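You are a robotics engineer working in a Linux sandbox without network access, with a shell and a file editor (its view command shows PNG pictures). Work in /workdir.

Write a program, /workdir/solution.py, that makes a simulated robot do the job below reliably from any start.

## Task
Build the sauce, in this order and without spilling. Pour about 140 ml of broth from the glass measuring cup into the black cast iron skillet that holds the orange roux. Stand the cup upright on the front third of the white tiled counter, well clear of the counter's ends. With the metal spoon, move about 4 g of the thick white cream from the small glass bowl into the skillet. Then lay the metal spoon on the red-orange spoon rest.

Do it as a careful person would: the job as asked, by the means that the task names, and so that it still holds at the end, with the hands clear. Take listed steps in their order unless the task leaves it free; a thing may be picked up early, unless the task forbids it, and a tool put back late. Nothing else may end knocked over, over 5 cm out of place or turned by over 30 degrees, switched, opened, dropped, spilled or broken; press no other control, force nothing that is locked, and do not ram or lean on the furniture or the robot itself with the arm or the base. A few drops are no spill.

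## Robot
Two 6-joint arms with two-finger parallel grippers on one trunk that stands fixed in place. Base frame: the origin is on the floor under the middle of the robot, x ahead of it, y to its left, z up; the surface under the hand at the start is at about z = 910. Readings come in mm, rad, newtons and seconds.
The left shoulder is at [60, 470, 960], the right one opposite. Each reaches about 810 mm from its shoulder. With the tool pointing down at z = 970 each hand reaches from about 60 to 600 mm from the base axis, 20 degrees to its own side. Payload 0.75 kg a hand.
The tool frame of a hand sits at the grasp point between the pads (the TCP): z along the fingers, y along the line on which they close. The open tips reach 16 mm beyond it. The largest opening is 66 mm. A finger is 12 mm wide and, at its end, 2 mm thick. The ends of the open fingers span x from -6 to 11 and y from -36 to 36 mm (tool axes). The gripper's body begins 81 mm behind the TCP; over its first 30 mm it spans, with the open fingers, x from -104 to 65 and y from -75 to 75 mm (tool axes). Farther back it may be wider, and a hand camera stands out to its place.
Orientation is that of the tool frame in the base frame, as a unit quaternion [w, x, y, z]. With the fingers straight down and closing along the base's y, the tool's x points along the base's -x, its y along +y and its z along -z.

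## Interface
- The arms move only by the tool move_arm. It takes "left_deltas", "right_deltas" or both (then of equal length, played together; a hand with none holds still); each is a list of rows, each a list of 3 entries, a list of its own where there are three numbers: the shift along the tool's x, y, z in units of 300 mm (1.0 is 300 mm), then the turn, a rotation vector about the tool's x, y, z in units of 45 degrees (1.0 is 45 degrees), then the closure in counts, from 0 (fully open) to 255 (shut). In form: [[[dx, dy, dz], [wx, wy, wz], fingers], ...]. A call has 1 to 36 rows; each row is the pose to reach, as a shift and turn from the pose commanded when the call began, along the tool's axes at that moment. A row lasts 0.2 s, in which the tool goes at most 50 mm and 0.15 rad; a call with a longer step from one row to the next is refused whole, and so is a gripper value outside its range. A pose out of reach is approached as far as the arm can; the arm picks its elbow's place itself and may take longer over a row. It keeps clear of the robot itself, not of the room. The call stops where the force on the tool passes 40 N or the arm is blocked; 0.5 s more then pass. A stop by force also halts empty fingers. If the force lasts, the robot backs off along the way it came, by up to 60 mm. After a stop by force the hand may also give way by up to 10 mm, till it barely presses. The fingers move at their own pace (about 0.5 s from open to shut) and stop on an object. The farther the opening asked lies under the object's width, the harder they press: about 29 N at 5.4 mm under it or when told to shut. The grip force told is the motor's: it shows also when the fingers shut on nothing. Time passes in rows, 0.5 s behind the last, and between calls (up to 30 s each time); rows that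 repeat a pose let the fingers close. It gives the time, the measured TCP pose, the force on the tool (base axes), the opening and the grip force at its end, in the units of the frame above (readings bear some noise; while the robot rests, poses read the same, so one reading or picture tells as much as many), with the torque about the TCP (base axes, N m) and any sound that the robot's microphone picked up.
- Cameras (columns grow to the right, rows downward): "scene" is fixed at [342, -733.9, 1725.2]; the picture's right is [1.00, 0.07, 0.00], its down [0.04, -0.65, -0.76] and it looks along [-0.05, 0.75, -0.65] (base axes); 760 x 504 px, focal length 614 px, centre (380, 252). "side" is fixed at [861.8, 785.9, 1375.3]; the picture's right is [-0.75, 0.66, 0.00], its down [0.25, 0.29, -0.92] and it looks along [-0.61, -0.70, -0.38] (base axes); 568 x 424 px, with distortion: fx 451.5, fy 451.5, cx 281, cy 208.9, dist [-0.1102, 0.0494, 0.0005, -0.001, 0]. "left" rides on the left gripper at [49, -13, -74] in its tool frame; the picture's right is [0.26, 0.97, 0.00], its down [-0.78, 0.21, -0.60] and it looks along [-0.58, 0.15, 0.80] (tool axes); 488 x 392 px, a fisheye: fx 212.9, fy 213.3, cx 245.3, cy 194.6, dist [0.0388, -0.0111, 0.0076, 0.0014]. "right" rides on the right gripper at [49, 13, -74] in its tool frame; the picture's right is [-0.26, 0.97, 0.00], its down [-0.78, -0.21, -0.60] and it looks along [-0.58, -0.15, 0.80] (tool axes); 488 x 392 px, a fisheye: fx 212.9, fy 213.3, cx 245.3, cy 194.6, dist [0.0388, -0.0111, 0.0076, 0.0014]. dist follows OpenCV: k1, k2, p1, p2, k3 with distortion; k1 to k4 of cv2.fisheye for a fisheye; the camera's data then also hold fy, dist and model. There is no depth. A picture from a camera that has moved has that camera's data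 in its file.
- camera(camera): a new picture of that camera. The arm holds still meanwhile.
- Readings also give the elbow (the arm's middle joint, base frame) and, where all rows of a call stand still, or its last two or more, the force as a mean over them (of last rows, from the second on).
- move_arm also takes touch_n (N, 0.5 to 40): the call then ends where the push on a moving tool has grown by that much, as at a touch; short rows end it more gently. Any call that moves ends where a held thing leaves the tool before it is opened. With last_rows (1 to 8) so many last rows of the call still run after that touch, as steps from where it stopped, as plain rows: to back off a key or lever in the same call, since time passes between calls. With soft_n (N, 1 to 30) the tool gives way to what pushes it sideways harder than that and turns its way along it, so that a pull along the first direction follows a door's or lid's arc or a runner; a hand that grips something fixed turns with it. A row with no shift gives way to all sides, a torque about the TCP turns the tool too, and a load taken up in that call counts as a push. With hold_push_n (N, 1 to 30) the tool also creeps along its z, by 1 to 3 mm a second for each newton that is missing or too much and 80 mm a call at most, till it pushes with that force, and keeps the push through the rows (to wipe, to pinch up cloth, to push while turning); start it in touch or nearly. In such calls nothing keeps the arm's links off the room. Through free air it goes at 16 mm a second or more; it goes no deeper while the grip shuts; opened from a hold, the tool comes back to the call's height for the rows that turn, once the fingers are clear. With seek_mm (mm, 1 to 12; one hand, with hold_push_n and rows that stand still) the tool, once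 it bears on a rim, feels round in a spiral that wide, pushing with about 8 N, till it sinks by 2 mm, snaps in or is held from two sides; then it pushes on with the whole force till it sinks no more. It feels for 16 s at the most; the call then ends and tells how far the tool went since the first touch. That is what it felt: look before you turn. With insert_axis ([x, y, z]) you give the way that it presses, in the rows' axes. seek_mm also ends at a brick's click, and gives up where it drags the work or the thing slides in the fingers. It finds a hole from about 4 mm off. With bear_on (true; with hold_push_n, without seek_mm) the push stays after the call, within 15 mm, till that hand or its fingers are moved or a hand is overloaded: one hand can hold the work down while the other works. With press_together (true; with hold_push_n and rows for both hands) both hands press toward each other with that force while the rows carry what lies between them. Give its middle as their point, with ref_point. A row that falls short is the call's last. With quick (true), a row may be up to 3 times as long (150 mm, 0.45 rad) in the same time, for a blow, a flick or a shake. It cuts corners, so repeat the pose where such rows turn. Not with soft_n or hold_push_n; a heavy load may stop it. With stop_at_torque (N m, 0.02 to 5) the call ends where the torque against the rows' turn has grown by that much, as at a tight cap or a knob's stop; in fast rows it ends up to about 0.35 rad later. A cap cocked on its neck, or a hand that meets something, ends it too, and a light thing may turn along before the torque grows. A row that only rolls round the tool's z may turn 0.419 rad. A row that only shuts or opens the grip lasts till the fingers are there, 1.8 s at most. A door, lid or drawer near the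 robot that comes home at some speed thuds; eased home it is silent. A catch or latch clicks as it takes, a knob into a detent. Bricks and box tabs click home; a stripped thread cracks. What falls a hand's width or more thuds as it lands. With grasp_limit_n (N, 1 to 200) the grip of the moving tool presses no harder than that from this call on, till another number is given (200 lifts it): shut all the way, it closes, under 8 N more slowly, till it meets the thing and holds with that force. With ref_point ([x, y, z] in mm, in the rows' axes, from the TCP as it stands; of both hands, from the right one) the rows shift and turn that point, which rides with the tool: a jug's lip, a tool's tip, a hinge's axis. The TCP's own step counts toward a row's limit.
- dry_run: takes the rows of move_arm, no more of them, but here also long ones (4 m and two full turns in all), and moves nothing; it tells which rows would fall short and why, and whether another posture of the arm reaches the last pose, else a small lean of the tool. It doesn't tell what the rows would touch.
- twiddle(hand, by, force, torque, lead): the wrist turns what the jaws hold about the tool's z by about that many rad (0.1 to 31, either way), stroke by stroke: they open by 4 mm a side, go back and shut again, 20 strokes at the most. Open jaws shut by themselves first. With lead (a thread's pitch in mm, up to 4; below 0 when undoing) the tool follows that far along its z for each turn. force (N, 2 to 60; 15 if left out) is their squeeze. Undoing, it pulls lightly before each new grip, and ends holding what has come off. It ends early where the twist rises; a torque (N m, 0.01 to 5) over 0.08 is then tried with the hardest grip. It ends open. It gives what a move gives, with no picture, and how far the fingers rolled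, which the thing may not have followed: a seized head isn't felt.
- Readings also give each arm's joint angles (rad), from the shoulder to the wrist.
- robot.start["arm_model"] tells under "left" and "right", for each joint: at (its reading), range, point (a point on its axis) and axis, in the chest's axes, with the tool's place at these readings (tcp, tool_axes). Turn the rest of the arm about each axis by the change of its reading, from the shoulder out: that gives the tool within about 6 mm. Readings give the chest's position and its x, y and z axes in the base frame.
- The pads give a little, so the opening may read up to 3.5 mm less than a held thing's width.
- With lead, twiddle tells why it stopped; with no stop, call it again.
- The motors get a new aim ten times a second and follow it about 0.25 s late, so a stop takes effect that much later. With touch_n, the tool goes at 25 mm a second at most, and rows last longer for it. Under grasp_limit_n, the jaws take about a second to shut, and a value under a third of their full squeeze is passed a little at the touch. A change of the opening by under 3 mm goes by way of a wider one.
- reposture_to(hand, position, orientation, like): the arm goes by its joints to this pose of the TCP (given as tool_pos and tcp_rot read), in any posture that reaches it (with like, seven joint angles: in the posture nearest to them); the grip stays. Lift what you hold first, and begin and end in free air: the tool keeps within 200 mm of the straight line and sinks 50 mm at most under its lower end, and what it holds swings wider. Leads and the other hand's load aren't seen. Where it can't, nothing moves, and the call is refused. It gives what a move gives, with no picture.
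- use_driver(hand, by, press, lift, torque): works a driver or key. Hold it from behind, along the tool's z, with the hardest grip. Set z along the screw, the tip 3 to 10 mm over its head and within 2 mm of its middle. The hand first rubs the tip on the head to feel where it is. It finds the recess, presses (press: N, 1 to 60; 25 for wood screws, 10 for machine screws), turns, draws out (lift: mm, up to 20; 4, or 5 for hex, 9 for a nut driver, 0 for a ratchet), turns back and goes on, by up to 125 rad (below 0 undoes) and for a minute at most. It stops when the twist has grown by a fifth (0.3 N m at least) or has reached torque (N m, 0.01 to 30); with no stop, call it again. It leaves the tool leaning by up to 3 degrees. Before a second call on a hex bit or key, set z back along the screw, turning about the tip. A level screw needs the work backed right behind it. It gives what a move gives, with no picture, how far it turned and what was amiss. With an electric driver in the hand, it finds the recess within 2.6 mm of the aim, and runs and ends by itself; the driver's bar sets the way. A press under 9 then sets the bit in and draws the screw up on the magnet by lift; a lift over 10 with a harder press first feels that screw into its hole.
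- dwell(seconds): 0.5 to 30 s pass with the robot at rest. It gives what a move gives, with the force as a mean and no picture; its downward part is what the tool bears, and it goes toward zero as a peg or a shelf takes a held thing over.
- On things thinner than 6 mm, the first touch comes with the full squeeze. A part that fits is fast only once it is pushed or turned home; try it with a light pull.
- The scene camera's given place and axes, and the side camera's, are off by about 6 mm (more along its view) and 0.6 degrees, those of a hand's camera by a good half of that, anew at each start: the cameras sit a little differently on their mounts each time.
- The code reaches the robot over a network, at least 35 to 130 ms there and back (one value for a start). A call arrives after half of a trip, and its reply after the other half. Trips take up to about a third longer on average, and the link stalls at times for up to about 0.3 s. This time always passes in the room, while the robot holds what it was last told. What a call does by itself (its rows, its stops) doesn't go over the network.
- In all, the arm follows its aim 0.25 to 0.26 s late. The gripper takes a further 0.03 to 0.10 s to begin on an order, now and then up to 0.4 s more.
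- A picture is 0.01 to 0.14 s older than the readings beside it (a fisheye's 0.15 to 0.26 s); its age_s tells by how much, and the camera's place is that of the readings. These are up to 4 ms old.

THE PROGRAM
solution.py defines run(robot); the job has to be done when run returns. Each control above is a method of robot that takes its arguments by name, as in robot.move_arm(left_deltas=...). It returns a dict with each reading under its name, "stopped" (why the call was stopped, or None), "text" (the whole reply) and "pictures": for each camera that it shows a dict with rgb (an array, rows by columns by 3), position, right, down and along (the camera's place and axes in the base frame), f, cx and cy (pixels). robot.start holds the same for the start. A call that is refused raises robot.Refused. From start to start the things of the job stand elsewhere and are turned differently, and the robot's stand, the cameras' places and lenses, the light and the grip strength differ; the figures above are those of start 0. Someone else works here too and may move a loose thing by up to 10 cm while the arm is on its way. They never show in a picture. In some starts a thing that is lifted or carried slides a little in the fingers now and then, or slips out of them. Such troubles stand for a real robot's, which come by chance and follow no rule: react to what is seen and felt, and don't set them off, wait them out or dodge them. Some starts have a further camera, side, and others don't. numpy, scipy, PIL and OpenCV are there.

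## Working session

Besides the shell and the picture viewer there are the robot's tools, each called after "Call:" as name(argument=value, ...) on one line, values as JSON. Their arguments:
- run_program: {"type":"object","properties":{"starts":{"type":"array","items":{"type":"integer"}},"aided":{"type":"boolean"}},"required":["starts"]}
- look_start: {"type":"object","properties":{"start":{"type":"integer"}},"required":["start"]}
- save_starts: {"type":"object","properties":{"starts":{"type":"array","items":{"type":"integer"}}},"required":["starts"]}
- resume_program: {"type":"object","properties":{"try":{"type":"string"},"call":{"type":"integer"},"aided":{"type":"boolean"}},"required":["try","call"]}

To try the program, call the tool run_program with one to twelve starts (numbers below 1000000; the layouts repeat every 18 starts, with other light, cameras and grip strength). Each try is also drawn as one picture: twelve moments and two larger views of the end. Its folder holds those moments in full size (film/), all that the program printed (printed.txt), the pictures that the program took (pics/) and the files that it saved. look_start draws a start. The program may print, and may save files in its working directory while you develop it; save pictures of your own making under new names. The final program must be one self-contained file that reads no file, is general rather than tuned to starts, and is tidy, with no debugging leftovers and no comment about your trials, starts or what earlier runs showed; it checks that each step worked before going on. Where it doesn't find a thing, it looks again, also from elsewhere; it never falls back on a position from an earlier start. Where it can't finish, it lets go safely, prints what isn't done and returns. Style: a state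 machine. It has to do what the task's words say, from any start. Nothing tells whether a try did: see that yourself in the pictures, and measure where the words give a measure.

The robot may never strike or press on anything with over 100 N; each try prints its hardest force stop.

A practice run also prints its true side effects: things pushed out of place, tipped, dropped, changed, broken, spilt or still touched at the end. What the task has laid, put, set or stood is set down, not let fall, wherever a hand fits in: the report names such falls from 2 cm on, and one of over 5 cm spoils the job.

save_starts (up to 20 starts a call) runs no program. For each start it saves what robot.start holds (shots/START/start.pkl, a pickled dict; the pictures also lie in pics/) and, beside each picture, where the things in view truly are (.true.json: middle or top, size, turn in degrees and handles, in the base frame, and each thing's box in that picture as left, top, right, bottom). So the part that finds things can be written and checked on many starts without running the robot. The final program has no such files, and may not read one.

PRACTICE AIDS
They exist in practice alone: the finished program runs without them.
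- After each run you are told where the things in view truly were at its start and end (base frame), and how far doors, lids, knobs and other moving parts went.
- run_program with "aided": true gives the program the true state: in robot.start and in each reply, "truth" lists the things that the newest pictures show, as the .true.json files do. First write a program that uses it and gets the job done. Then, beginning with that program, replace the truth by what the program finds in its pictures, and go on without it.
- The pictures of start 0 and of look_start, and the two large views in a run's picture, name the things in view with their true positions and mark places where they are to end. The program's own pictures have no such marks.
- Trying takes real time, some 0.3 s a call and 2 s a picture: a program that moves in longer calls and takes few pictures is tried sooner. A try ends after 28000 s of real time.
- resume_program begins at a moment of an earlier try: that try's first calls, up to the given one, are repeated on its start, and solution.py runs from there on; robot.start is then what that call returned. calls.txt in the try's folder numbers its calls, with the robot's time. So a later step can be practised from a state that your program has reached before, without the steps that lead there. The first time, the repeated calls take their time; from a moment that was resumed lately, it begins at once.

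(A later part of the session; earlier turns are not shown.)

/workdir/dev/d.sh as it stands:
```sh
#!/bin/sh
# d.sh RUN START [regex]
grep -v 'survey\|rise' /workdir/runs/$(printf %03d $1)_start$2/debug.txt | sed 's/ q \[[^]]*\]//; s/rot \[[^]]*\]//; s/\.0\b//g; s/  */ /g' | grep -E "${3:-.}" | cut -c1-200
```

Call:
run_program(starts=[3,20,204,5,16,12], aided=true)

```text
start 3: the program ran to its end; ended at 107 s after 72 calls; force stops 0; side effects: none; picture: runs/046_start3/film.png
truly, at the start (base frame, mm): measuring cup middle [420.0, -260.0, 959.0], turned -135.0 degrees; cast iron skillet middle [365.0, -85.0, 935.0], turned -135.0 degrees; front counter top [400.0, -170.0, 910.0], turned -90.0 degrees; spoon middle [447.0, 331.0, 919.0], turned -166.0 degrees; prep bowl middle [430.0, 160.0, 932.0], turned -90.0 degrees; spoon rest middle [410.0, 435.0, 917.0], turned -90.0 degrees; roasted chilli middle [596.0, -491.0, 938.0], turned -52.0 degrees; roasted chilli middle [593.0, -596.0, 938.0], turned 50.0 degrees; roasted chilli middle [666.0, -511.0, 939.0], turned -110.0 degrees; roasted chilli middle [659.0, -625.0, 938.0], turned 125.0 degrees
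truly, at the end (base frame, mm): measuring cup middle [390.0, -262.0, 959.0], turned -135.0 degrees; cast iron skillet middle [365.0, -85.0, 935.0], turned -135.0 degrees; front counter top [400.0, -170.0, 910.0], turned -90.0 degrees; spoon middle [447.0, 331.0, 919.0], turned -166.0 degrees; prep bowl middle [430.0, 160.0, 932.0], turned -90.0 degrees; spoon rest middle [410.0, 435.0, 917.0], turned -90.0 degrees; roasted chilli middle [596.0, -491.0, 938.0], turned -52.0 degrees; roasted chilli middle [593.0, -596.0, 938.0], turned 50.0 degrees
truly, parts that move: top drawer slides from 0 (shut) to 475 (open) mm: 0 at the start, 0 to 0 on the way, 0 at the end; stove oven dial turns from 0 (shut) to 260 (open) degrees: 0 at the start, 0 to 0 on the way, 0 at the end; cooker dial turns from 0 (shut) to 120 (open) degrees: 0 at the start, 0 to 0 on the way, 0 at the end
131 ml of broth are poured, and the cup stands upright.
Not done: the cream is not in the skillet; the spoon is not on its rest.
wall 812 began 03:35:56

start 20: the program ran to its end; ended at 111 s after 70 calls; force stops 0; side effects: none; picture: runs/046_start20/film.png
truly, at the start (base frame, mm): measuring cup middle [370.0, -160.0, 959.0], turned -135.0 degrees; cast iron skillet middle [315.0, 15.0, 935.0], turned -135.0 degrees; front counter top [350.0, -70.0, 910.0], turned -90.0 degrees; spoon middle [340.0, 390.0, 919.0], turned -90.0 degrees; prep bowl middle [380.0, 260.0, 932.0], turned -90.0 degrees; spoon rest middle [423.0, 471.0, 917.0], turned -1.0 degrees; roasted chilli middle [543.0, -496.0, 938.0], turned 50.0 degrees; roasted chilli middle [546.0, -391.0, 938.0], turned -52.0 degrees; roasted chilli middle [609.0, -525.0, 938.0], turned 125.0 degrees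; roasted chilli middle [616.0, -411.0, 939.0], turned -110.0 degrees; wooden board middle [615.0, -515.0, 919.0], turned -89.0 degrees; shrimp piece middle [674.0, 292.0, 935.0], turned -102.0 degrees; shrimp piece middle [670.0, 345.0, 936.0], turned 179.0 degrees; roasted chilli middle [678.0, -512.0, 937.0], turned 68.0 degrees; shrimp piece middle [681.0, 269.0, 936.0], turned -61.0 degrees; shrimp piece middle [678.0, 328.0, 935.0], turned 176.0 degrees
truly, at the end (base frame, mm): measuring cup middle [341.0, -158.0, 959.0], turned -118.0 degrees; cast iron skillet middle [315.0, 15.0, 935.0], turned -135.0 degrees; front counter top [350.0, -70.0, 910.0], turned -90.0 degrees; spoon middle [340.0, 390.0, 919.0], turned -90.0 degrees; prep bowl middle [380.0, 260.0, 932.0], turned -90.0 degrees; spoon rest middle [423.0, 471.0, 917.0], turned -1.0 degrees; roasted chilli middle [543.0, -496.0, 938.0], turned 50.0 degrees; roasted chilli middle [546.0, -391.0, 938.0], turned -52.0 degrees; roasted chilli middle [609.0, -525.0, 938.0], turned 125.0 degrees; roasted chilli middle [616.0, -411.0, 939.0], turned -110.0 degrees; wooden board middle [615.0, -515.0, 919.0], turned -89.0 degrees
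truly, parts that move: top drawer slides from 0 (shut) to 475 (open) mm: 0 at the start, 0 to 0 on the way, 0 at the end; cooker dial turns from 0 (shut) to 120 (open) degrees: 0 at the start, 0 to 0 on the way, 0 at the end
142 ml of broth are poured, and the cup stands upright.
Not done: the cream is not in the skillet; the spoon is not on its rest.
wall 783 began 03:35:57

start 204: the program ran to its end; ended at 109 s after 73 calls; force stops 0; side effects: none; picture: runs/046_start204/film.png
truly, at the start (base frame, mm): measuring cup middle [370.0, -260.0, 959.0], turned -135.0 degrees; cast iron skillet middle [315.0, -85.0, 935.0], turned -135.0 degrees; front counter top [350.0, -170.0, 910.0], turned -90.0 degrees; spoon middle [395.0, 320.0, 919.0], turned -15.0 degrees; prep bowl middle [380.0, 160.0, 932.0], turned -90.0 degrees; spoon rest middle [360.0, 435.0, 917.0], turned -90.0 degrees; roasted chilli middle [546.0, -491.0, 938.0], turned -52.0 degrees; roasted chilli middle [543.0, -596.0, 938.0], turned 50.0 degrees; roasted chilli middle [616.0, -511.0, 939.0], turned -110.0 degrees; roasted chilli middle [609.0, -625.0, 938.0], turned 125.0 degrees; wooden board middle [615.0, -615.0, 919.0], turned -89.0 degrees; roasted chilli middle [684.0, -489.0, 936.0], turned -78.0 degrees
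truly, at the end (base frame, mm): measuring cup middle [350.0, -259.0, 959.0], turned -130.0 degrees; cast iron skillet middle [315.0, -85.0, 935.0], turned -135.0 degrees; front counter top [350.0, -170.0, 910.0], turned -90.0 degrees; spoon middle [395.0, 320.0, 919.0], turned -15.0 degrees; prep bowl middle [380.0, 160.0, 932.0], turned -90.0 degrees; spoon rest middle [360.0, 435.0, 917.0], turned -90.0 degrees; roasted chilli middle [546.0, -491.0, 938.0], turned -52.0 degrees; roasted chilli middle [543.0, -596.0, 938.0], turned 50.0 degrees; roasted chilli middle [616.0, -511.0, 939.0], turned -110.0 degrees; roasted chilli middle [609.0, -625.0, 938.0], turned 125.0 degrees; wooden board middle [615.0, -615.0, 919.0], turned -89.0 degrees
truly, parts that move: top drawer slides from 0 (shut) to 475 (open) mm: 0 at the start, 0 to 0 on the way, 0 at the end; cooker dial turns from 0 (shut) to 120 (open) degrees: 0 at the start, 0 to 0 on the way, 0 at the end
133 ml of broth are poured, and the cup stands upright.
Not done: the cream is not in the skillet; the spoon is not on its rest.
wall 807 began 03:35:36

start 5: the program ran to its end; ended at 214 s after 146 calls; force stops 0; side effects: none; picture: runs/046_start5/film.png
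truly, at the start (base frame, mm): measuring cup middle [370.0, -310.0, 959.0], turned -135.0 degrees; cast iron skillet middle [315.0, -135.0, 935.0], turned -135.0 degrees; front counter top [350.0, -220.0, 910.0], turned -90.0 degrees; spoon middle [346.0, 224.0, 919.0], turned 4.0 degrees; prep bowl middle [380.0, 110.0, 932.0], turned -90.0 degrees; spoon rest middle [308.0, 370.0, 917.0], turned 82.0 degrees
truly, at the end (base frame, mm): measuring cup middle [339.0, -301.0, 959.0], turned -133.0 degrees; cast iron skillet middle [315.0, -135.0, 935.0], turned -135.0 degrees; front counter top [350.0, -220.0, 910.0], turned -90.0 degrees; spoon middle [346.0, 224.0, 919.0], turned 4.0 degrees; prep bowl middle [380.0, 110.0, 932.0], turned -90.0 degrees; spoon rest middle [308.0, 370.0, 917.0], turned 82.0 degrees; cooker dial middle [668.0, -324.0, 977.0], turned to 0.0 degrees (shut 0.0, open 120.0); roasted chilli middle [546.0, -541.0, 938.0], turned -52.0 degrees; roasted chilli middle [616.0, -561.0, 939.0], turned -110.0 degrees; burner grate middle [430.0, 765.0, 909.0], turned -90.0 degrees; roasted chilli middle [543.0, -646.0, 938.0], turned 50.0 degrees; roasted chilli middle [684.0, -540.0, 936.0], turned -78.0 degrees; top drawer middle [456.0, 330.0, 780.0], slid to 0.0 (shut 0.0, open 475.0); pasta bowl middle [714.0, -103.0, 945.0], turned -90.0 degrees; pasta bowl middle [714.0, -103.0, 933.0], turned -90.0 degrees; sausage slice middle [645.0, 326.0, 935.0], turned -23.0 degrees
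truly, parts that move: top drawer slides from 0 (shut) to 475 (open) mm: 0 at the start, 0 to 0 on the way, 0 at the end; stove oven dial turns from 0 (shut) to 260 (open) degrees: 0 at the start, 0 to 0 on the way, 0 at the end; cooker dial turns from 0 (shut) to 120 (open) degrees: 0 at the start, 0 to 0 on the way, 0 at the end
weakened tip 5.1 ([384.0, -280.0, 976.0], -81.0, 39, 897.0)
check_cup: the measuring cup is not seen
survey: the measuring cup is not seen
survey: the measuring cup is not seen
survey: the measuring cup is not seen
find_cup: looking again on the right has not helped
survey: the measuring cup is not seen
survey: the measuring cup is not seen
survey: the measuring cup is not seen
find_cup: looking again on the right has not helped
Not done: the broth is not poured; the cup is not stood at the front of the counter; the cream is not in the skillet; the spoon is not on its rest.
wall 1089 began 03:37:29

start 16: the program ran to its end; ended at 193 s after 144 calls; force stops 3, the hardest at 42 N; side effects: broth cup tipped; spilled 131 ml or g; something was spilt; picture: runs/046_start16/film.png
truly, at the start (base frame, mm): measuring cup middle [420.0, -360.0, 959.0], turned -135.0 degrees; cast iron skillet middle [365.0, -185.0, 935.0], turned -135.0 degrees; front counter top [400.0, -270.0, 910.0], turned -90.0 degrees; spoon middle [364.0, 165.0, 919.0], turned -7.0 degrees; prep bowl middle [430.0, 60.0, 932.0], turned -90.0 degrees; spoon rest middle [410.0, 335.0, 917.0], turned -90.0 degrees
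truly, at the end (base frame, mm): measuring cup middle [337.0, -354.0, 945.0], turned -158.0 degrees; cast iron skillet middle [365.0, -185.0, 935.0], turned -135.0 degrees; front counter top [400.0, -270.0, 910.0], turned -90.0 degrees; spoon middle [364.0, 165.0, 919.0], turned -7.0 degrees; prep bowl middle [430.0, 60.0, 932.0], turned -90.0 degrees; spoon rest middle [410.0, 335.0, 917.0], turned -90.0 degrees; cooker dial middle [718.0, -374.0, 977.0], turned to 0.0 degrees (shut 0.0, open 120.0); burner grate middle [480.0, 715.0, 909.0], turned -90.0 degrees; roasted chilli middle [596.0, -591.0, 938.0], turned -52.0 degrees
truly, parts that move: stove oven dial turns from 0 (shut) to 260 (open) degrees: 0 at the start, 0 to 0 on the way, 0 at the end; top drawer slides from 0 (shut) to 475 (open) mm: 0 at the start, 0 to 0 on the way, 0 at the end; cooker dial turns from 0 (shut) to 120 (open) degrees: 0 at the start, 0 to 0 on the way, 0 at the end
weakened poured 5.8 ([437.0, -341.0, 999.0], -84.0, 78, 926.0)
pour: the right arm was stopped (stopped in row 10 (right hand): the force on the tool passed its limit at 40 N (the readings are from after the stop); the commanded pose is now the measured one)
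check_cup: the measuring cup is not seen
survey: the measuring cup is not seen
survey: the measuring cup is not seen
survey: the measuring cup is not seen
find_cup: looking again on the right has not helped
survey: the measuring cup is not seen
survey: the measuring cup is not seen
survey: the measuring cup is not seen
find_cup: looking again on the right has not helped
Not done: the broth is not poured; the cup is not stood at the front of the counter; the cream is not in the skillet; the spoon is not on its rest.
wall 1116 began 03:37:06

start 12: the program ran to its end; ended at 110 s after 75 calls; force stops 0; side effects: none; picture: runs/046_start12/film.png
truly, at the start (base frame, mm): measuring cup middle [420.0, -160.0, 959.0], turned -135.0 degrees; cast iron skillet middle [365.0, 15.0, 935.0], turned -135.0 degrees; front counter top [400.0, -70.0, 910.0], turned -90.0 degrees; spoon middle [386.0, 420.0, 919.0], turned 165.0 degrees; prep bowl middle [430.0, 260.0, 932.0], turned -90.0 degrees; spoon rest middle [410.0, 535.0, 917.0], turned -90.0 degrees; roasted chilli middle [593.0, -496.0, 938.0], turned 50.0 degrees; roasted chilli middle [596.0, -391.0, 938.0], turned -52.0 degrees; roasted chilli middle [659.0, -525.0, 938.0], turned 125.0 degrees; roasted chilli middle [666.0, -411.0, 939.0], turned -110.0 degrees; wooden board middle [665.0, -515.0, 919.0], turned -89.0 degrees; top drawer middle [505.0, 480.0, 780.0], slid to 0.0 (shut 0.0, open 475.0)
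truly, at the end (base frame, mm): measuring cup middle [387.0, -153.0, 959.0], turned -121.0 degrees; cast iron skillet middle [365.0, 15.0, 935.0], turned -135.0 degrees; front counter top [400.0, -70.0, 910.0], turned -90.0 degrees; spoon middle [386.0, 420.0, 919.0], turned 165.0 degrees; prep bowl middle [430.0, 260.0, 932.0], turned -90.0 degrees; spoon rest middle [410.0, 535.0, 917.0], turned -90.0 degrees; roasted chilli middle [593.0, -496.0, 938.0], turned 50.0 degrees; roasted chilli middle [596.0, -391.0, 938.0], turned -52.0 degrees; roasted chilli middle [659.0, -525.0, 938.0], turned 125.0 degrees; roasted chilli middle [666.0, -411.0, 939.0], turned -110.0 degrees
truly, parts that move: top drawer slides from 0 (shut) to 475 (open) mm: 0 at the start, 0 to 0 on the way, 0 at the end; cooker dial turns from 0 (shut) to 120 (open) degrees: 0 at the start, 0 to 0 on the way, 0 at the end
weakened carry 5.0 ([425.0, -157.0, 965.0], -135.0, 9, 906.0)
130 ml of broth are poured, and the cup stands upright.
Not done: the cream is not in the skillet; the spoon is not on its rest.
wall 836 began 03:35:56
```

```bash
cd /workdir; for s in 3 20 204; do echo == $s; dev/d.sh 46 $s | sed -n '/^held/,$p' | grep -v "\[pic" | cut -c1-175; done
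```

```text
== 3
held 0.78 [-46.4 0.11 40.17] 73.66
 #40 t=61.2 w4 r take_cup.carry_cup aim [ 401.6 -290.3 988. ] err [ -2.6 -4.3 -15.9] F [2.6, 1.8, -17.4] w 4.8 ([420, -263, 967], -136, 3, 915)
 #41 t=62.4 w3 r take_cup.carry_cup aim [ 401.6 -290.3 976. ] err [0.5 1.3 1.6] F [7.7, 2, -1.3] w 4.8 ([423, -257, 974], -135, 0, 925)
watch 0.56 4.8 [-46.38 0.08 40.25] 0.23 0.74 73.72 73.49
pan shift [-1.07 2.4 -0. ]
 #44 t=66.8 w9 r pour.bring_cup_to_pan.carry_cup aim [ 447.9 -276.4 975.9] err [ 1.7 -2. 5.1] F [-14.5, -4.4, -8.8] w 4.8 ([434, -234, 976], -83, 2, 924)
pan shift [-1.05 2.54 -0. ]
 #46 t=69.8 w17 r pour.tip_cup aim [ 446.5 -265.2 1012.8] err [-0.9 1.7 -0.1] F [-14.1, -6.3, -11.6] w 4.8 ([429, -226, 985], -82, 30, 911)
watch 0.84 4.8 [-42.28 -0.03 42.12] 33.74 13.42 73.72 73.3
 #48 t=73.1 w69 r pour.tip_cup aim [ 444.2 -245.6 1038. ] err [-1.2 0.8 0.8] F [-16.3, -9.7, -12.9] w 4.8 ([428, -212, 1004], -83, 41, 925)
watch 0.57 4.8 [-42.42 0. 41.74] 44.39 13.17 51.07 57.1
tilted 45.13 44.64 57.1 85.92
 #51 t=76.4 w54 r pour.tip_cup aim [ 444. -244.7 1039.6] err [0.3 0. 1. ] F [-16.9, -10.8, -14.5] w 4.8 ([429, -214, 1005], -83, 44, 925)
watch 0.78 4.8 [-42.49 0.02 41.63] 47.15 13.02 46.65 52.69
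tilted 47.48 47.3 52.69 107.47
 #54 t=78.9 w56 r pour.tip_cup aim [ 443.9 -243.8 1041. ] err [-0. 0. 0.5] F [-15.9, -10.2, -13.2] w 4.8 ([430, -215, 1004], -83, 46, 924)
watch 0.76 4.8 [-42.53 0.01 41.61] 49.37 12.95 42.76 48.45
tilted 49.52 49.44 48.45 127.68
 #57 t=81.2 w48 r pour.tip_cup aim [ 443.9 -243.7 1041.4] err [-0.2 0.1 0.8] F [-11.3, -8.1, -9.8] w 4.8 ([429, -215, 1004], -83, 47, 924)
watch 0.7 4.8 [-42.6 0.03 41.6 ] 50 12.86 41.52 45.83
tilted 50.1 50.08 45.83 139.94
 #60 t=84.8 w62 r pour.tip_cup aim [ 446.1 -261.3 1015.8] err [ 3.4 -2.5 -9.2] F [20.1, 6.9, -2.3] w 4.8 ([433, -223, 984], -83, 23, 913)
 #61 t=87.6 w12 r pour.tip_cup aim [ 447.7 -274.5 974.3] err [ 3.1 -3.4 0.2] F [0.2, 0.9, 0.9] w 4.8 ([434, -232, 970], -83, 2, 918)
 #62 t=91.4 w21 r stand_cup.carry_cup aim [ 367.3 -291.1 974.2] err [-2.2 1.5 -1. ] F [15.1, 3.1, -3.9] w 5.1 ([387, -256, 963], -134, 6, 908)
watch 0.86 5.1 [-42.67 -0.08 43.15] 6.61 19.32 45.83 47.59
 #64 t=93.1 w7 r stand_cup.put_cup_down.carry_cup aim [ 363. -295.4 968. ] err [-0.1 0.6 -0.2] F [13, 4.5, -3.7] w 5.1 ([385, -261, 960], -134, 2, 909)
 #65 t=94.5 w7 r stand_cup.put_cup_down.carry_cup aim [ 363. -295.4 953. ] err [ 4.2 -0.8 12.1] F [-5.5, -4.5, 12.6] w 5.1 ([390, -262, 959], -135, 1, 909)
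 #66 t=95.9 w3 r stand_cup.put_cup_down aim [ 363. -295.4 953. ] err [ 3.1 -2.6 4.2] F [-3.8, 1.8, 2.9] w 32 ([390, -262, 959], -135, 0, 910)
 #67 t=97.5 w4 r stand_cup.put_cup_down aim [ 334.7 -323.8 982.9] err [0.4 0.9 3.7] F [12.1, 6, -2.5] w 32 ([390, -262, 959], -135, 0, 910)
 #70 t=102.7 w3 r check_cup aim [ 380.3 -263.6 1082.4] err [ 2.3 -1.5 0.5] F [-10.1, -6.6, -7.7] w 66 ([390, -262, 959], -135, 0, 910)
standing [ 412.46 -251.02 916.34] 44.55 47.84 130.54
>>> 131 ml of broth are poured, and the cup stands upright.
 #72 t=106.7 w10 r check_cup.park aim [ 280. -470. 1160.] err [-0.3 -0.6 0.1] F [4.4, 1.9, -3.2] w 66 ([390, -262, 959], -135, 0, 910)
>>> Not done: the cream is not in the skillet; the spoon is not on its rest.
>>> wall 812 began 03:35:56
== 20
held 0.79 [-45.81 0.11 40.2 ] 73.46
 #40 t=65 w4 r take_cup.carry_cup aim [ 347.3 -185.3 990.3] err [ 0.3 -3.8 -13.7] F [0.4, 3, -16.2] w 4.4 ([373, -158, 968], -131, 3, 916)
 #41 t=66.3 w3 r take_cup.carry_cup aim [ 347.3 -185.4 978.3] err [-1.4 0.7 0.7] F [6.5, 4, -1.5] w 4.4 ([371, -153, 972], -131, 1, 923)
watch 0.63 4.4 [-45.85 0.03 40.49] 0.64 0.54 73.44 73.29
pan shift [ 1.56 -0.58 0. ]
 #44 t=70.8 w8 r pour.bring_cup_to_pan.carry_cup aim [ 391.3 -170.1 978.5] err [ 2.5 -0.6 4.9] F [-14.2, -5.4, -7.8] w 4.4 ([382, -130, 975], -81, 1, 925)
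pan shift [ 1.65 -0.51 0. ]
 #46 t=74.1 w21 r pour.tip_cup aim [ 389.7 -158.6 1015.5] err [-0.9 -0.9 0.8] F [-12.7, -11.8, -11.9] w 4.4 ([380, -123, 993], -81, 23, 923)
watch 0.8 4.4 [-45.81 0.1 40.57] 21.76 0.77 73.44 73.5
 #48 t=77.4 w42 r pour.tip_cup aim [ 388.4 -148.8 1031.3] err [-0.6 0.9 -1.1] F [-12.7, -14, -12.7] w 4.4 ([380, -116, 1000], -81, 34, 923)
 #49 t=80.4 w86 r pour.tip_cup aim [ 387.1 -139.8 1042.7] err [-1.3 2.8 0.5] F [-14.4, -17.7, -15.5] w 4.4 ([379, -110, 1007], -81, 46, 926)
watch 0.8 4.4 [-45.57 -0.12 40.66] 45.24 1.04 50.56 52.11
tilted 45.33 44.97 52.11 108.76
 #52 t=83.7 w57 r pour.tip_cup aim [ 387. -138.3 1044.3] err [0.2 0.1 0.7] F [-14.7, -18.5, -14.3] w 4.4 ([381, -113, 1008], -81, 48, 927)
watch 0.82 4.4 [-45.49 -0.2 40.62] 47.47 1.13 46.51 47.44
tilted 47.7 47.38 47.44 130.95
 #55 t=86.2 w48 r pour.tip_cup aim [ 387.1 -138. 1044.6] err [-0.3 -0.1 0.3] F [-15.5, -18.5, -14.2] w 4.4 ([380, -113, 1008], -81, 48, 927)
watch 0.8 4.4 [-45.51 -0.32 40.6 ] 48.04 1.13 45.33 44.74
tilted 48.18 48.05 44.74 143.51
 #58 t=90.3 w60 r pour.tip_cup aim [ 389.6 -156.5 1019. ] err [ 0.4 0.9 -5.4] F [16.6, 14.1, -1.3] w 4.2 ([381, -120, 989], -81, 25, 917)
 #59 t=93.1 w11 r pour.tip_cup aim [ 391.5 -169.8 978.4] err [ 1.3 -1.4 -4.1] F [15.8, 10.2, -5.6] w 4.2 ([381, -130, 965], -81, 1, 915)
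 #60 t=96.2 w7 r stand_cup.carry_cup aim [ 323.8 -197.4 978.4] err [-1. -1.3 0. ] F [13.6, 7.6, -3.9] w 4.2 ([339, -161, 972], -117, 0, 923)
watch 0.82 4.2 [-45.73 -0.49 40.58] -0.21 0.98 44.74 46.78
 #62 t=97.8 w3 r stand_cup.put_cup_down.carry_cup aim [ 323.7 -197.2 972.5] err [-0.9 -0.3 2.8] F [0.2, -0.6, 3.2] w 4.2 ([339, -160, 969], -118, 1, 919)
 #63 t=99.2 w3 r stand_cup.put_cup_down.carry_cup aim [ 323.8 -197.3 957.5] err [0.2 1.4 7.5] F [-0.6, -0.1, 7] w 4.2 ([340, -158, 959], -118, 1, 909)
 #64 t=100.7 w3 r stand_cup.put_cup_down aim [ 323.8 -197.3 957.5] err [0.8 1.4 6.6] F [-4.5, -0.9, 3] w 32.2 ([341, -158, 959], -118, 0, 910)
 #65 t=102.3 w3 r stand_cup.put_cup_down aim [ 309.8 -222.3 998.4] err [0.6 1.8 5.4] F [0.5, 2.2, -9] w 32.2 ([341, -158, 959], -118, 0, 910)
 #68 t=107.1 w3 r check_cup aim [ 327.5 -163.5 1076.5] err [ 1.6 -0. -2.9] F [-8.5, -9.9, -7.5] w 66 ([341, -158, 959], -118, 0, 910)
standing [ 349.75 -140.38 918.28] 61.71 45.05 142.06
>>> 142 ml of broth are poured, and the cup stands upright.
 #70 t=111.1 w4 r check_cup.park aim [ 280. -470.1 1160. ] err [-2.1 3.4 2.6] F [7, 1.6, 5.8] w 66 ([341, -158, 959], -118, 0, 910)
>>> Not done: the cream is not in the skillet; the spoon is not on its rest.
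>>> wall 783 began 03:35:57
== 204
held 0.82 [-46.22 0.04 40.46] 73.57
 #40 t=61.7 w4 r take_cup.carry_cup aim [ 337.8 -286. 986.9] err [ -2.1 -2.8 -11.8] F [0.7, 2.6, -18.3] w 4.4 ([370, -261, 971], -136, 2, 919)
 #41 t=62.9 w3 r take_cup.carry_cup aim [ 337.9 -286. 974.9] err [-0.2 0.8 1.5] F [5, 1.5, 1.4] w 4.4 ([372, -257, 973], -136, 1, 924)
watch 0.63 4.4 [-46.24 -0.03 40.6 ] 0.44 0.55 73.58 73.5
pan shift [0.46 0.2 0. ]
 #44 t=67.5 w9 r pour.bring_cup_to_pan.carry_cup aim [ 383.6 -272.3 974.9] err [ 2.7 -2.3 2.5] F [-15.8, -4.2, -10.4] w 4.4 ([384, -234, 974], -83, 2, 923)
pan shift [0.46 0.32 0. ]
 #46 t=70.5 w15 r pour.tip_cup aim [ 382.3 -260.8 1012. ] err [-1.8 0.6 -2.4] F [-13.2, -6.8, -14.5] w 4.6 ([379, -224, 986], -84, 26, 914)
watch 0.76 4.6 [-43.58 -0.05 41.49] 29 8.41 73.58 73.37
 #48 t=73.1 w36 r pour.tip_cup aim [ 380.7 -247.3 1030.4] err [-1.3 1.4 2.4] F [-15, -10.3, -14.8] w 4.6 ([378, -214, 1004], -83, 34, 927)
 #49 t=75.5 w52 r pour.tip_cup aim [ 380. -241.6 1037.6] err [-1.1 1.8 1.4] F [-14.2, -12.1, -14.9] w 4.6 ([378, -211, 1006], -83, 42, 926)
watch 0.76 4.6 [-43.78 0.02 41.15] 44.64 8.34 50.96 57.16
tilted 45.23 44.71 57.16 84.86
 #52 t=78.8 w57 r pour.tip_cup aim [ 379.8 -240.5 1039.4] err [-0.6 0.4 1.1] F [-14.3, -13.1, -14.6] w 4.6 ([378, -213, 1006], -83, 45, 926)
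watch 0.74 4.6 [-43.76 0.08 40.97] 47.44 8.27 46.29 51.15
tilted 47.76 47.5 51.15 114.08
 #55 t=81.3 w56 r pour.tip_cup aim [ 379.7 -239.9 1040.4] err [-0. 0.2 1.2] F [-14.7, -12.6, -14.1] w 4.6 ([379, -214, 1006], -83, 47, 926)
watch 0.84 4.6 [-43.71 0.11 40.93] 49.15 8.28 43.31 47.58
tilted 49.38 49.14 47.58 131.01
 #58 t=83.7 w48 r pour.tip_cup aim [ 379.7 -239.8 1040.6] err [-0.3 0.6 1.2] F [-8.8, -8.5, -9.8] w 4.6 ([379, -214, 1006], -84, 47, 926)
watch 0.82 4.6 [-43.65 0.11 40.89] 49.62 8.31 42.49 45.58
tilted 49.77 49.58 45.58 140.34
 #61 t=87.5 w53 r pour.tip_cup aim [ 381.8 -257.6 1014.9] err [ 1.5 -0. -4.1] F [17.8, 9.4, -0.5] w 4.4 ([381, -221, 989], -83, 23, 918)
 #62 t=90.3 w9 r pour.tip_cup aim [ 383.4 -271. 973.3] err [ 1.6 -1.6 1. ] F [-1.6, 0.7, -1.4] w 4.4 ([382, -231, 971], -83, 1, 920)
 #63 t=93.7 w8 r stand_cup.carry_cup aim [ 314.8 -291.3 973.3] err [-1.9 -0.7 -2.1] F [14.1, 3.9, -2.8] w 4.8 ([344, -259, 964], -130, 3, 912)
watch 0.82 4.8 [-44.38 0.09 40.85] 3.23 11.06 45.58 46.59
 #65 t=95.2 w4 r stand_cup.put_cup_down.carry_cup aim [ 313.1 -293. 966.6] err [0.7 0.1 0.6] F [13, 7.4, -2.8] w 4.8 ([346, -260, 963], -130, 0, 914)
 #66 t=96.6 w4 r stand_cup.put_cup_down.carry_cup aim [ 313.1 -293. 951.6] err [ 4. 0.8 10.8] F [-0.7, -5.9, 13.2] w 4.8 ([349, -260, 959], -130, 2, 908)
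 #67 t=98 w3 r stand_cup.put_cup_down aim [ 313.1 -293. 951.6] err [3.1 0.9 6.8] F [2.7, -3.4, 5.4] w 32.6 ([350, -259, 959], -130, 0, 910)
 #68 t=99.7 w3 r stand_cup.put_cup_down aim [ 290.6 -320.3 986.9] err [0.5 0.9 5.7] F [2.6, 3.1, -9.9] w 32.6 ([350, -259, 959], -130, 0, 910)
 #71 t=104.7 w3 r check_cup aim [ 325.3 -262.9 1074.3] err [ 0.4 1. -0.9] F [-8.8, -7, -10.2] w 65.6 ([350, -259, 959], -130, 0, 910)
standing [ 358.05 -243.44 914.69] 49.23 47.12 133.17
>>> 133 ml of broth are poured, and the cup stands upright.
 #73 t=108.7 w6 r check_cup.park aim [ 280. -470.1 1160. ] err [-0.4 0.4 0.4] F [-0.4, -0.4, -10.1] w 65.6 ([350, -259, 959], -130, 0, 910)
>>> Not done: the cream is not in the skillet; the spoon is not on its rest.
>>> wall 807 began 03:35:36
```

```bash
cd /workdir; for s in 5 16 12; do echo == $s; dev/d.sh 46 $s | sed -n '/^held/,$p' | grep -v "\[pic" | cut -c1-175 | head -48; done
```

```text
== 5
held 0.51 [-46.8 0.44 40.73] 73.54
 #40 t=65 w3 r take_cup.carry_cup aim [ 341.1 -335.8 989.8] err [-2.7 0.1 -8.7] F [5.6, 1.2, -17.9] w 4.6 ([371, -302, 974], -135, 3, 921)
 #41 t=66.3 w2 r take_cup.carry_cup aim [ 341.2 -335.7 977.8] err [-0. 1. 2.1] F [1.2, 1.1, 1.5] w 4.6 ([374, -301, 974], -135, 0, 925)
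watch 0.41 4.6 [-44.12 0.43 40.18] 2.36 3.1 73.57 73.37
pan shift [ 0.14 2.48 -0. ]
 #44 t=71.1 w7 r pour.bring_cup_to_pan.carry_cup aim [ 388.4 -324.1 976.5] err [ 1.5 -3.3 -0.5] F [-14.3, -1.3, -8.6] w 4.6 ([385, -281, 971], -82, 1, 921)
pan shift [ 0.12 2.71 -0. ]
 #46 t=74.2 w12 r pour.tip_cup aim [ 386.9 -313.1 1013. ] err [ 1. -0.2 -4.8] F [2.3, 0.1, -15.3] w 4.6 ([383, -272, 988], -82, 20, 919)
 #47 t=75.5 w27 r pour aim [ 386.9 -313.1 1013. ] err [ 0.7 0.6 -0.1] F [-0.1, -0.3, -10.7] w 5.5 ([384, -279, 976], -81, 39, 897)
 #48 t=76.5 w29 r pour aim [ 386.9 -313.1 1013. ] err [0.7 0.7 0.3] F [7.3, 1.6, -7.5] w 5.1 ([384, -280, 976], -81, 39, 897)
>>> weakened tip 5.1 ([384, -280, 976], -81, 39, 897)
watch 0.04 5.1 [-43.96 0.7 40.3 ] 21.28 3.03 73.57 73.54
 #50 t=79.9 w105 r pour.tip_cup aim [ 385.6 -303.7 1028.5] err [-0.8 0.9 5.9] F [-12.2, -6.3, -10.2] w 4.8 ([384, -283, 989], -82, 56, 908)
 #51 t=83.1 w112 r pour.tip_cup aim [ 384.4 -294.9 1040. ] err [-0.7 1.3 8.2] F [-13.3, -9.7, -9.1] w 4.8 ([384, -283, 1000], -82, 68, 922)
watch 0 4.8 [-44.08 0.4 40.21] 44.46 3.12 51.38 51.38
tilted 45.24 44.45 51.38 113
 #54 t=86.4 w42 r pour.tip_cup aim [ 384.3 -293.9 1041.4] err [ 0.4 -2. 5. ] F [-10.9, -10.4, -5.4] w 4.8 ([385, -284, 998], -81, 67, 920)
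watch 0.03 4.8 [-43.82 0.12 40.36] 46.28 2.93 48.1 48.17
tilted 47.01 46.45 48.1 128.53
 #57 t=89 w6 r pour.tip_cup aim [ 384.3 -293.6 1041.8] err [ 0.8 -3.2 3.3] F [-11.2, -13, -2.7] w 4.8 ([385, -284, 998], -81, 66, 919)
watch 0 4.8 [-44.07 -0.03 40.01] 47.63 2.92 45.74 45.73
tilted 47.58 47.82 45.74 139.59
 #60 t=92.9 w12 r pour.tip_cup aim [ 386.7 -311.4 1016.3] err [ 0.5 -0.9 -5.9] F [15.9, 1.3, 3.6] w 4.8 ([382, -278, 976], -80, 37, 897)
 #61 t=95.8 w15 r pour.tip_cup aim [ 388.4 -324.1 976.6] err [-2.2 3.4 -4.2] F [-3.8, 0.7, 2.7] w 4.6 ([379, -274, 962], -80, 4, 908)
 #62 t=99.7 w7 r stand_cup.carry_cup aim [ 302.1 -339.7 976.6] err [-0.8 1.5 2.8] F [13.8, 1.7, 0.5] w 4.6 ([334, -304, 965], -134, 8, 907)
watch 0.04 4.6 [-44.06 0.25 40.16] -0.62 3.05 45.74 45.58
 #64 t=101.3 w3 r stand_cup.put_cup_down.carry_cup aim [ 302.1 -339.7 970.5] err [-0.4 -0.2 1.3] F [-2.1, -4.2, 6.7] w 4.6 ([335, -304, 962], -134, 4, 908)
 #65 t=102.7 w3 r stand_cup.put_cup_down.carry_cup aim [ 302.1 -339.7 955.5] err [2.4 1.4 7.5] F [-6.9, -7.8, 18.8] w 4.6 ([337, -302, 959], -133, 3, 908)
 #66 t=105 w3 r stand_cup.put_cup_down aim [ 302.1 -339.7 955.5] err [2.1 0.7 7. ] F [-0.8, -2.9, -0.9] w 32.7 ([339, -301, 959], -133, 0, 910)
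 #67 t=106.7 w5 r stand_cup.put_cup_down aim [ 280.7 -361. 995.4] err [-0.8 -0. 0.5] F [4.2, 3.1, -9.8] w 32.7 ([339, -301, 959], -133, 0, 910)
 #70 t=111.9 w4 r check_cup aim [ 325.6 -307.9 1093.1] err [ 0.7 5.1 -0. ] F [-8.4, -6, -6.6] w 65.8 ([339, -301, 959], -133, 0, 910)
>>> check_cup: the measuring cup is not seen
>>> find_cup: looking again on the right has not helped
>>> find_cup: looking again on the right has not helped
>>> Not done: the broth is not poured; the cup is not stood at the front of the counter; the cream is not in the skillet; the spoon is not on its rest.
>>> wall 1089 began 03:37:29
== 16
held 0.74 [-46.47 0.11 42.26] 73.02
 #41 t=61.2 w4 r take_cup.carry_cup aim [ 391.3 -377.6 992.9] err [ -4.8 -0.3 -11.4] F [2.1, -0.7, -17.4] w 4.3 ([420, -352, 970], -136, 3, 918)
 #42 t=62.4 w3 r take_cup.carry_cup aim [ 391.3 -377.6 980.9] err [ 1.7 -0.5 3.1] F [6, 0.6, 0.9] w 4.3 ([427, -352, 975], -136, 2, 924)
watch 0.61 4.3 [-46.65 0.13 42.78] 0.68 0.93 73.01 72.81
pan shift [-0.32 2.73 -0. ]
 #45 t=66.7 w7 r pour.bring_cup_to_pan.carry_cup aim [ 439.1 -369. 981.2] err [ 1.3 -2. 2. ] F [-16.2, -1, -8.6] w 4.3 ([436, -332, 973], -82, 2, 922)
pan shift [-0.25 2.96 -0. ]
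 #47 t=69.8 w13 r pour.tip_cup aim [ 437.2 -356.3 1019.1] err [ 0.8 1.1 -7.6] F [1, -0.4, -15.6] w 4.3 ([434, -322, 986], -81, 23, 916)
watch 0.74 4.3 [-46.48 0.16 42.86] 22.28 1.31 73.01 72.89
 #49 t=72.8 w46 r pour.tip_cup aim [ 435.7 -346. 1034.5] err [-1. 0.1 3.6] F [-13.5, -5.5, -14] w 4.7 ([433, -320, 1001], -81, 40, 922)
 #50 t=75.8 w93 r pour.tip_cup aim [ 434.3 -336.7 1045.5] err [-1.6 1.6 8. ] F [-16, -9.1, -14] w 4.7 ([433, -316, 1011], -83, 51, 929)
 #52 t=78.3 w40 r pour aim [ 434.3 -336.7 1045.5] err [-2.2 1.8 8.7] F [-12.7, -6.9, -9.9] w 6.1 ([436, -341, 999], -83, 78, 926)
 #53 t=79.3 w33 r pour aim [ 434.3 -336.7 1045.5] err [-1.5 2.4 8.8] F [-2.8, -2.6, -3.6] w 5.8 ([437, -341, 999], -84, 78, 926)
>>> weakened poured 5.8 ([437, -341, 999], -84, 78, 926)
watch 0.02 5.8 [-46.5 0.25 42.84] 44.79 1.32 51.11 51.66
tilted 45.63 44.62 51.11 111.23
 #55 t=80.9 w15 r pour.tip_cup aim [ 434.2 -335.6 1046.9] err [-0.5 -0.3 2.7] F [-10.6, -6.3, -8.6] w 5.8 ([437, -344, 994], -79, 81, 923)
watch 0.01 5.8 [-46.44 0.14 42.87] 47.24 1.27 46.7 46.65
tilted 47.53 47.27 46.7 132.08
 #58 t=83.1 w9 r pour.tip_cup aim [ 434.1 -335.4 1047.1] err [-0.7 0.5 1.5] F [-15.7, -8.7, -10.9] w 5.8 ([436, -344, 993], -77, 81, 922)
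watch 0 5.8 [-46.44 0.14 42.87] 47.62 1.27 46.04 46.04
tilted 47.84 47.65 46.04 135.15
 #61 t=86.6 w14 r pour.tip_cup aim [ 437. -354.7 1021.7] err [0.7 1. 7.8] F [14.9, 3.8, 11.9] w 5.8 ([438, -347, 976], -80, 62, 896)
 # 62 ['stops so far: 1, the hardest at 40 N', 'stopped in row 10 (right hand): the force on the tool passed its limit at 40 N (the readings are from after the stop); the comm
>>> pour: the right arm was stopped (stopped in row 10 (right hand): the force on the tool passed its limit at 40 N (the readings are from after the stop); the commanded pose 
 # 63 ['stops so far: 2, the hardest at 40 N', 'stopped in row 8 (right hand): the force on the tool passed its limit at 40 N (the readings are from after the stop); the comma
 # 64 ['stops so far: 3, the hardest at 42 N', 'stopped in row 8 (right hand): the force on the tool passed its limit at 42 N (the readings are from after the stop); the comma
 # 65 ['stops so far: 3, the hardest at 42 N']
 #65 t=94.5 w7 r let_go.put_cup_down aim [ 445.2 -356. 1023.3] err [-0.2 -0.9 -0.4] F [-4.2, -0.9, -3.5] w 32.4 ([436, -319, 967], -131, 83, 890)
 # 66 ['stops so far: 3, the hardest at 42 N']
 #66 t=96.1 w16 r let_go.put_cup_down aim [ 444. -386. 1063.2] err [-0.4 -1.1 -1.1] F [-1.3, 0.6, -9.6] w 32.4 ([388, -332, 959], -158, 83, 881)
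 # 67 ['stops so far: 3, the hardest at 42 N']
 # 68 ['stops so far: 3, the hardest at 42 N']
 #68 t=100 w8 r check_cup aim [ 408.7 -314.1 1083. ] err [-0.3 2.1 3. ] F [13.6, 4.4, 7.4] w 65.9 ([337, -354, 945], -158, 83, 864)
>>> check_cup: the measuring cup is not seen
 # 70 ['stops so far: 3, the hardest at 42 N']
 # 71 ['stops so far: 3, the hardest at 42 N']
 # 72 ['stops so far: 3, the hardest at 42 N']
 # 74 ['stops so far: 3, the hardest at 42 N']
 # 76 ['stops so far: 3, the hardest at 42 N']
 # 78 ['stops so far: 3, the hardest at 42 N']
 # 80 ['stops so far: 3, the hardest at 42 N']
 # 82 ['stops so far: 3, the hardest at 42 N']
 # 84 ['stops so far: 3, the hardest at 42 N']
 # 86 ['stops so far: 3, the hardest at 42 N']
 # 88 ['stops so far: 3, the hardest at 42 N']
 # 90 ['stops so far: 3, the hardest at 42 N']
 # 92 ['stops so far: 3, the hardest at 42 N']
== 12
held 0.84 [-45.99 -0.11 40.35] 73.61
 #41 t=62.9 w4 r take_cup.carry_cup aim [ 390.1 -184.5 989. ] err [ -4.1 -3.9 -18.2] F [2.3, 2.5, -17.6] w 4.6 ([419, -163, 964], -135, 3, 912)
 #42 t=64.1 w5 r take_cup.carry_cup aim [ 390. -184.6 977. ] err [ 1.3 -0.2 1.1] F [8.1, 3.6, -2.8] w 4.6 ([425, -159, 973], -136, 0, 924)
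watch 0.6 4.6 [-45.95 -0.06 40.27] 0.05 0.36 73.61 73.54
 #44 t=65.6 w7 r pour.bring_cup_to_pan aim [ 390. -184.6 977. ] err [1.1 0.8 1.3] F [3.8, 2.2, -2.6] w 5.6 ([425, -157, 965], -135, 9, 906)
 #45 t=66.7 w6 r pour.bring_cup_to_pan aim [ 390. -184.6 977. ] err [1.1 0.9 1.5] F [1.3, 1.7, -6.6] w 5 ([425, -157, 965], -135, 9, 906)
>>> weakened carry 5 ([425, -157, 965], -135, 9, 906)
pan shift [2.54 0.18 0. ]
 #47 t=70.9 w28 r pour.bring_cup_to_pan.carry_cup aim [ 435.7 -168.1 976.8] err [ 2.1 -0.6 8.9] F [-17, -8, -9.4] w 5 ([434, -131, 969], -82, 11, 908)
pan shift [2.56 0.21 0. ]
 #49 t=73.9 w31 r pour.tip_cup aim [ 434.2 -156.8 1013.7] err [-0.9 1. 1.1] F [-16.2, -12.6, -12.7] w 5 ([431, -126, 983], -82, 32, 907)
watch 0.64 5 [-42.79 0.2 43.8 ] 35.61 14.76 73.61 73.41
 #51 t=76.9 w73 r pour.tip_cup aim [ 431.6 -137.3 1040.2] err [-1.3 0.3 0.6] F [-18.8, -16.7, -15.7] w 5 ([428, -113, 1004], -80, 42, 923)
watch 0.77 5 [-42.67 0.18 43.65] 45 14.72 50.42 56.27
tilted 45.21 45.05 56.27 89.44
 #54 t=80.3 w62 r pour.tip_cup aim [ 431.4 -135.9 1042. ] err [0.7 0.8 0.7] F [-20, -19.4, -15.6] w 5 ([430, -113, 1004], -80, 45, 923)
watch 0.7 5 [-42.55 0.15 43.58] 47.85 14.79 45.81 49.9
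tilted 47.76 47.78 49.9 120.21
 #57 t=82.8 w55 r pour.tip_cup aim [ 431.3 -135.3 1042.7] err [-0.6 0.8 -0.3] F [-17.6, -16.3, -16] w 5 ([429, -113, 1004], -80, 46, 922)
watch 0.69 5 [-42.45 0.13 43.48] 48.63 14.82 44.32 48.21
tilted 49.05 48.6 48.21 128.21
 #60 t=85.2 w44 r pour.tip_cup aim [ 431.3 -135.1 1043. ] err [-0.3 0.2 2.5] F [-19.9, -18.7, -15.8] w 5 ([430, -114, 1006], -81, 47, 925)
watch 0.74 5 [-42.44 0.17 43.42] 49.69 14.8 42.23 45.47
tilted 49.68 49.71 45.47 141.01
 #63 t=89 w43 r pour.tip_cup aim [ 433.8 -153.1 1017.5] err [ 2.5 -1. -10.6] F [20.9, 12.9, -1.9] w 5 ([432, -120, 981], -80, 23, 909)
 #64 t=91.8 w10 r pour.tip_cup aim [ 435.7 -166.7 976.4] err [ 2.2 -2.2 0.3] F [1.6, -0.5, 0.2] w 5 ([432, -129, 969], -81, 1, 919)
 #65 t=95 w7 r stand_cup.carry_cup aim [ 361. -192.6 976.3] err [-0.9 -2. -6.2] F [15.2, 7.4, -7.2] w 5 ([385, -160, 963], -121, 2, 912)
watch 0.77 5 [-44.73 -0.05 42.9 ] -1.04 12.87 45.47 47.43
 #67 t=96.6 w3 r stand_cup.put_cup_down.carry_cup aim [ 361.4 -191. 970.3] err [-0.5 -1.1 2.8] F [-7.6, -8, -6.3] w 5 ([386, -157, 965], -121, 0, 916)
 #68 t=98 w4 r stand_cup.put_cup_down.carry_cup aim [ 361.4 -191. 955.3] err [-0.4 1.8 10.7] F [-1.8, -1.5, 7] w 5 ([386, -154, 959], -121, 1, 909)
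 #69 t=99.4 w2 r stand_cup.put_cup_down aim [ 361.4 -191. 955.3] err [0.6 0.7 9.7] F [-3.5, -4, 2.8] w 32 ([387, -153, 959], -121, 0, 910)
 #70 t=101 w3 r stand_cup.put_cup_down aim [ 342.1 -221.9 989.5] err [0.4 1.1 8. ] F [10.7, 8.7, -3.3] w 32 ([387, -153, 959], -121, 0, 910)
 #73 t=106.1 w2 r check_cup aim [ 371.9 -153.9 1077.7] err [-0.7 0.9 -0.8] F [-10, -10.9, -8.1] w 66 ([387, -153, 959], -121, 0, 910)
standing [ 391.82 -133.15 916.85] 59.46 47.81 130.09
>>> 130 ml of broth are poured, and the cup stands upright.
 #75 t=110 w8 r check_cup.park aim [ 280. -469.9 1160. ] err [ 0.4 2. -0.3] F [11.1, 2.3, 7.1] w 66 ([387, -153, 959], -121, 0, 910)
>>> Not done: the cream is not in the skillet; the spoon is not on its rest.
>>> wall 836 began 03:35:56
```

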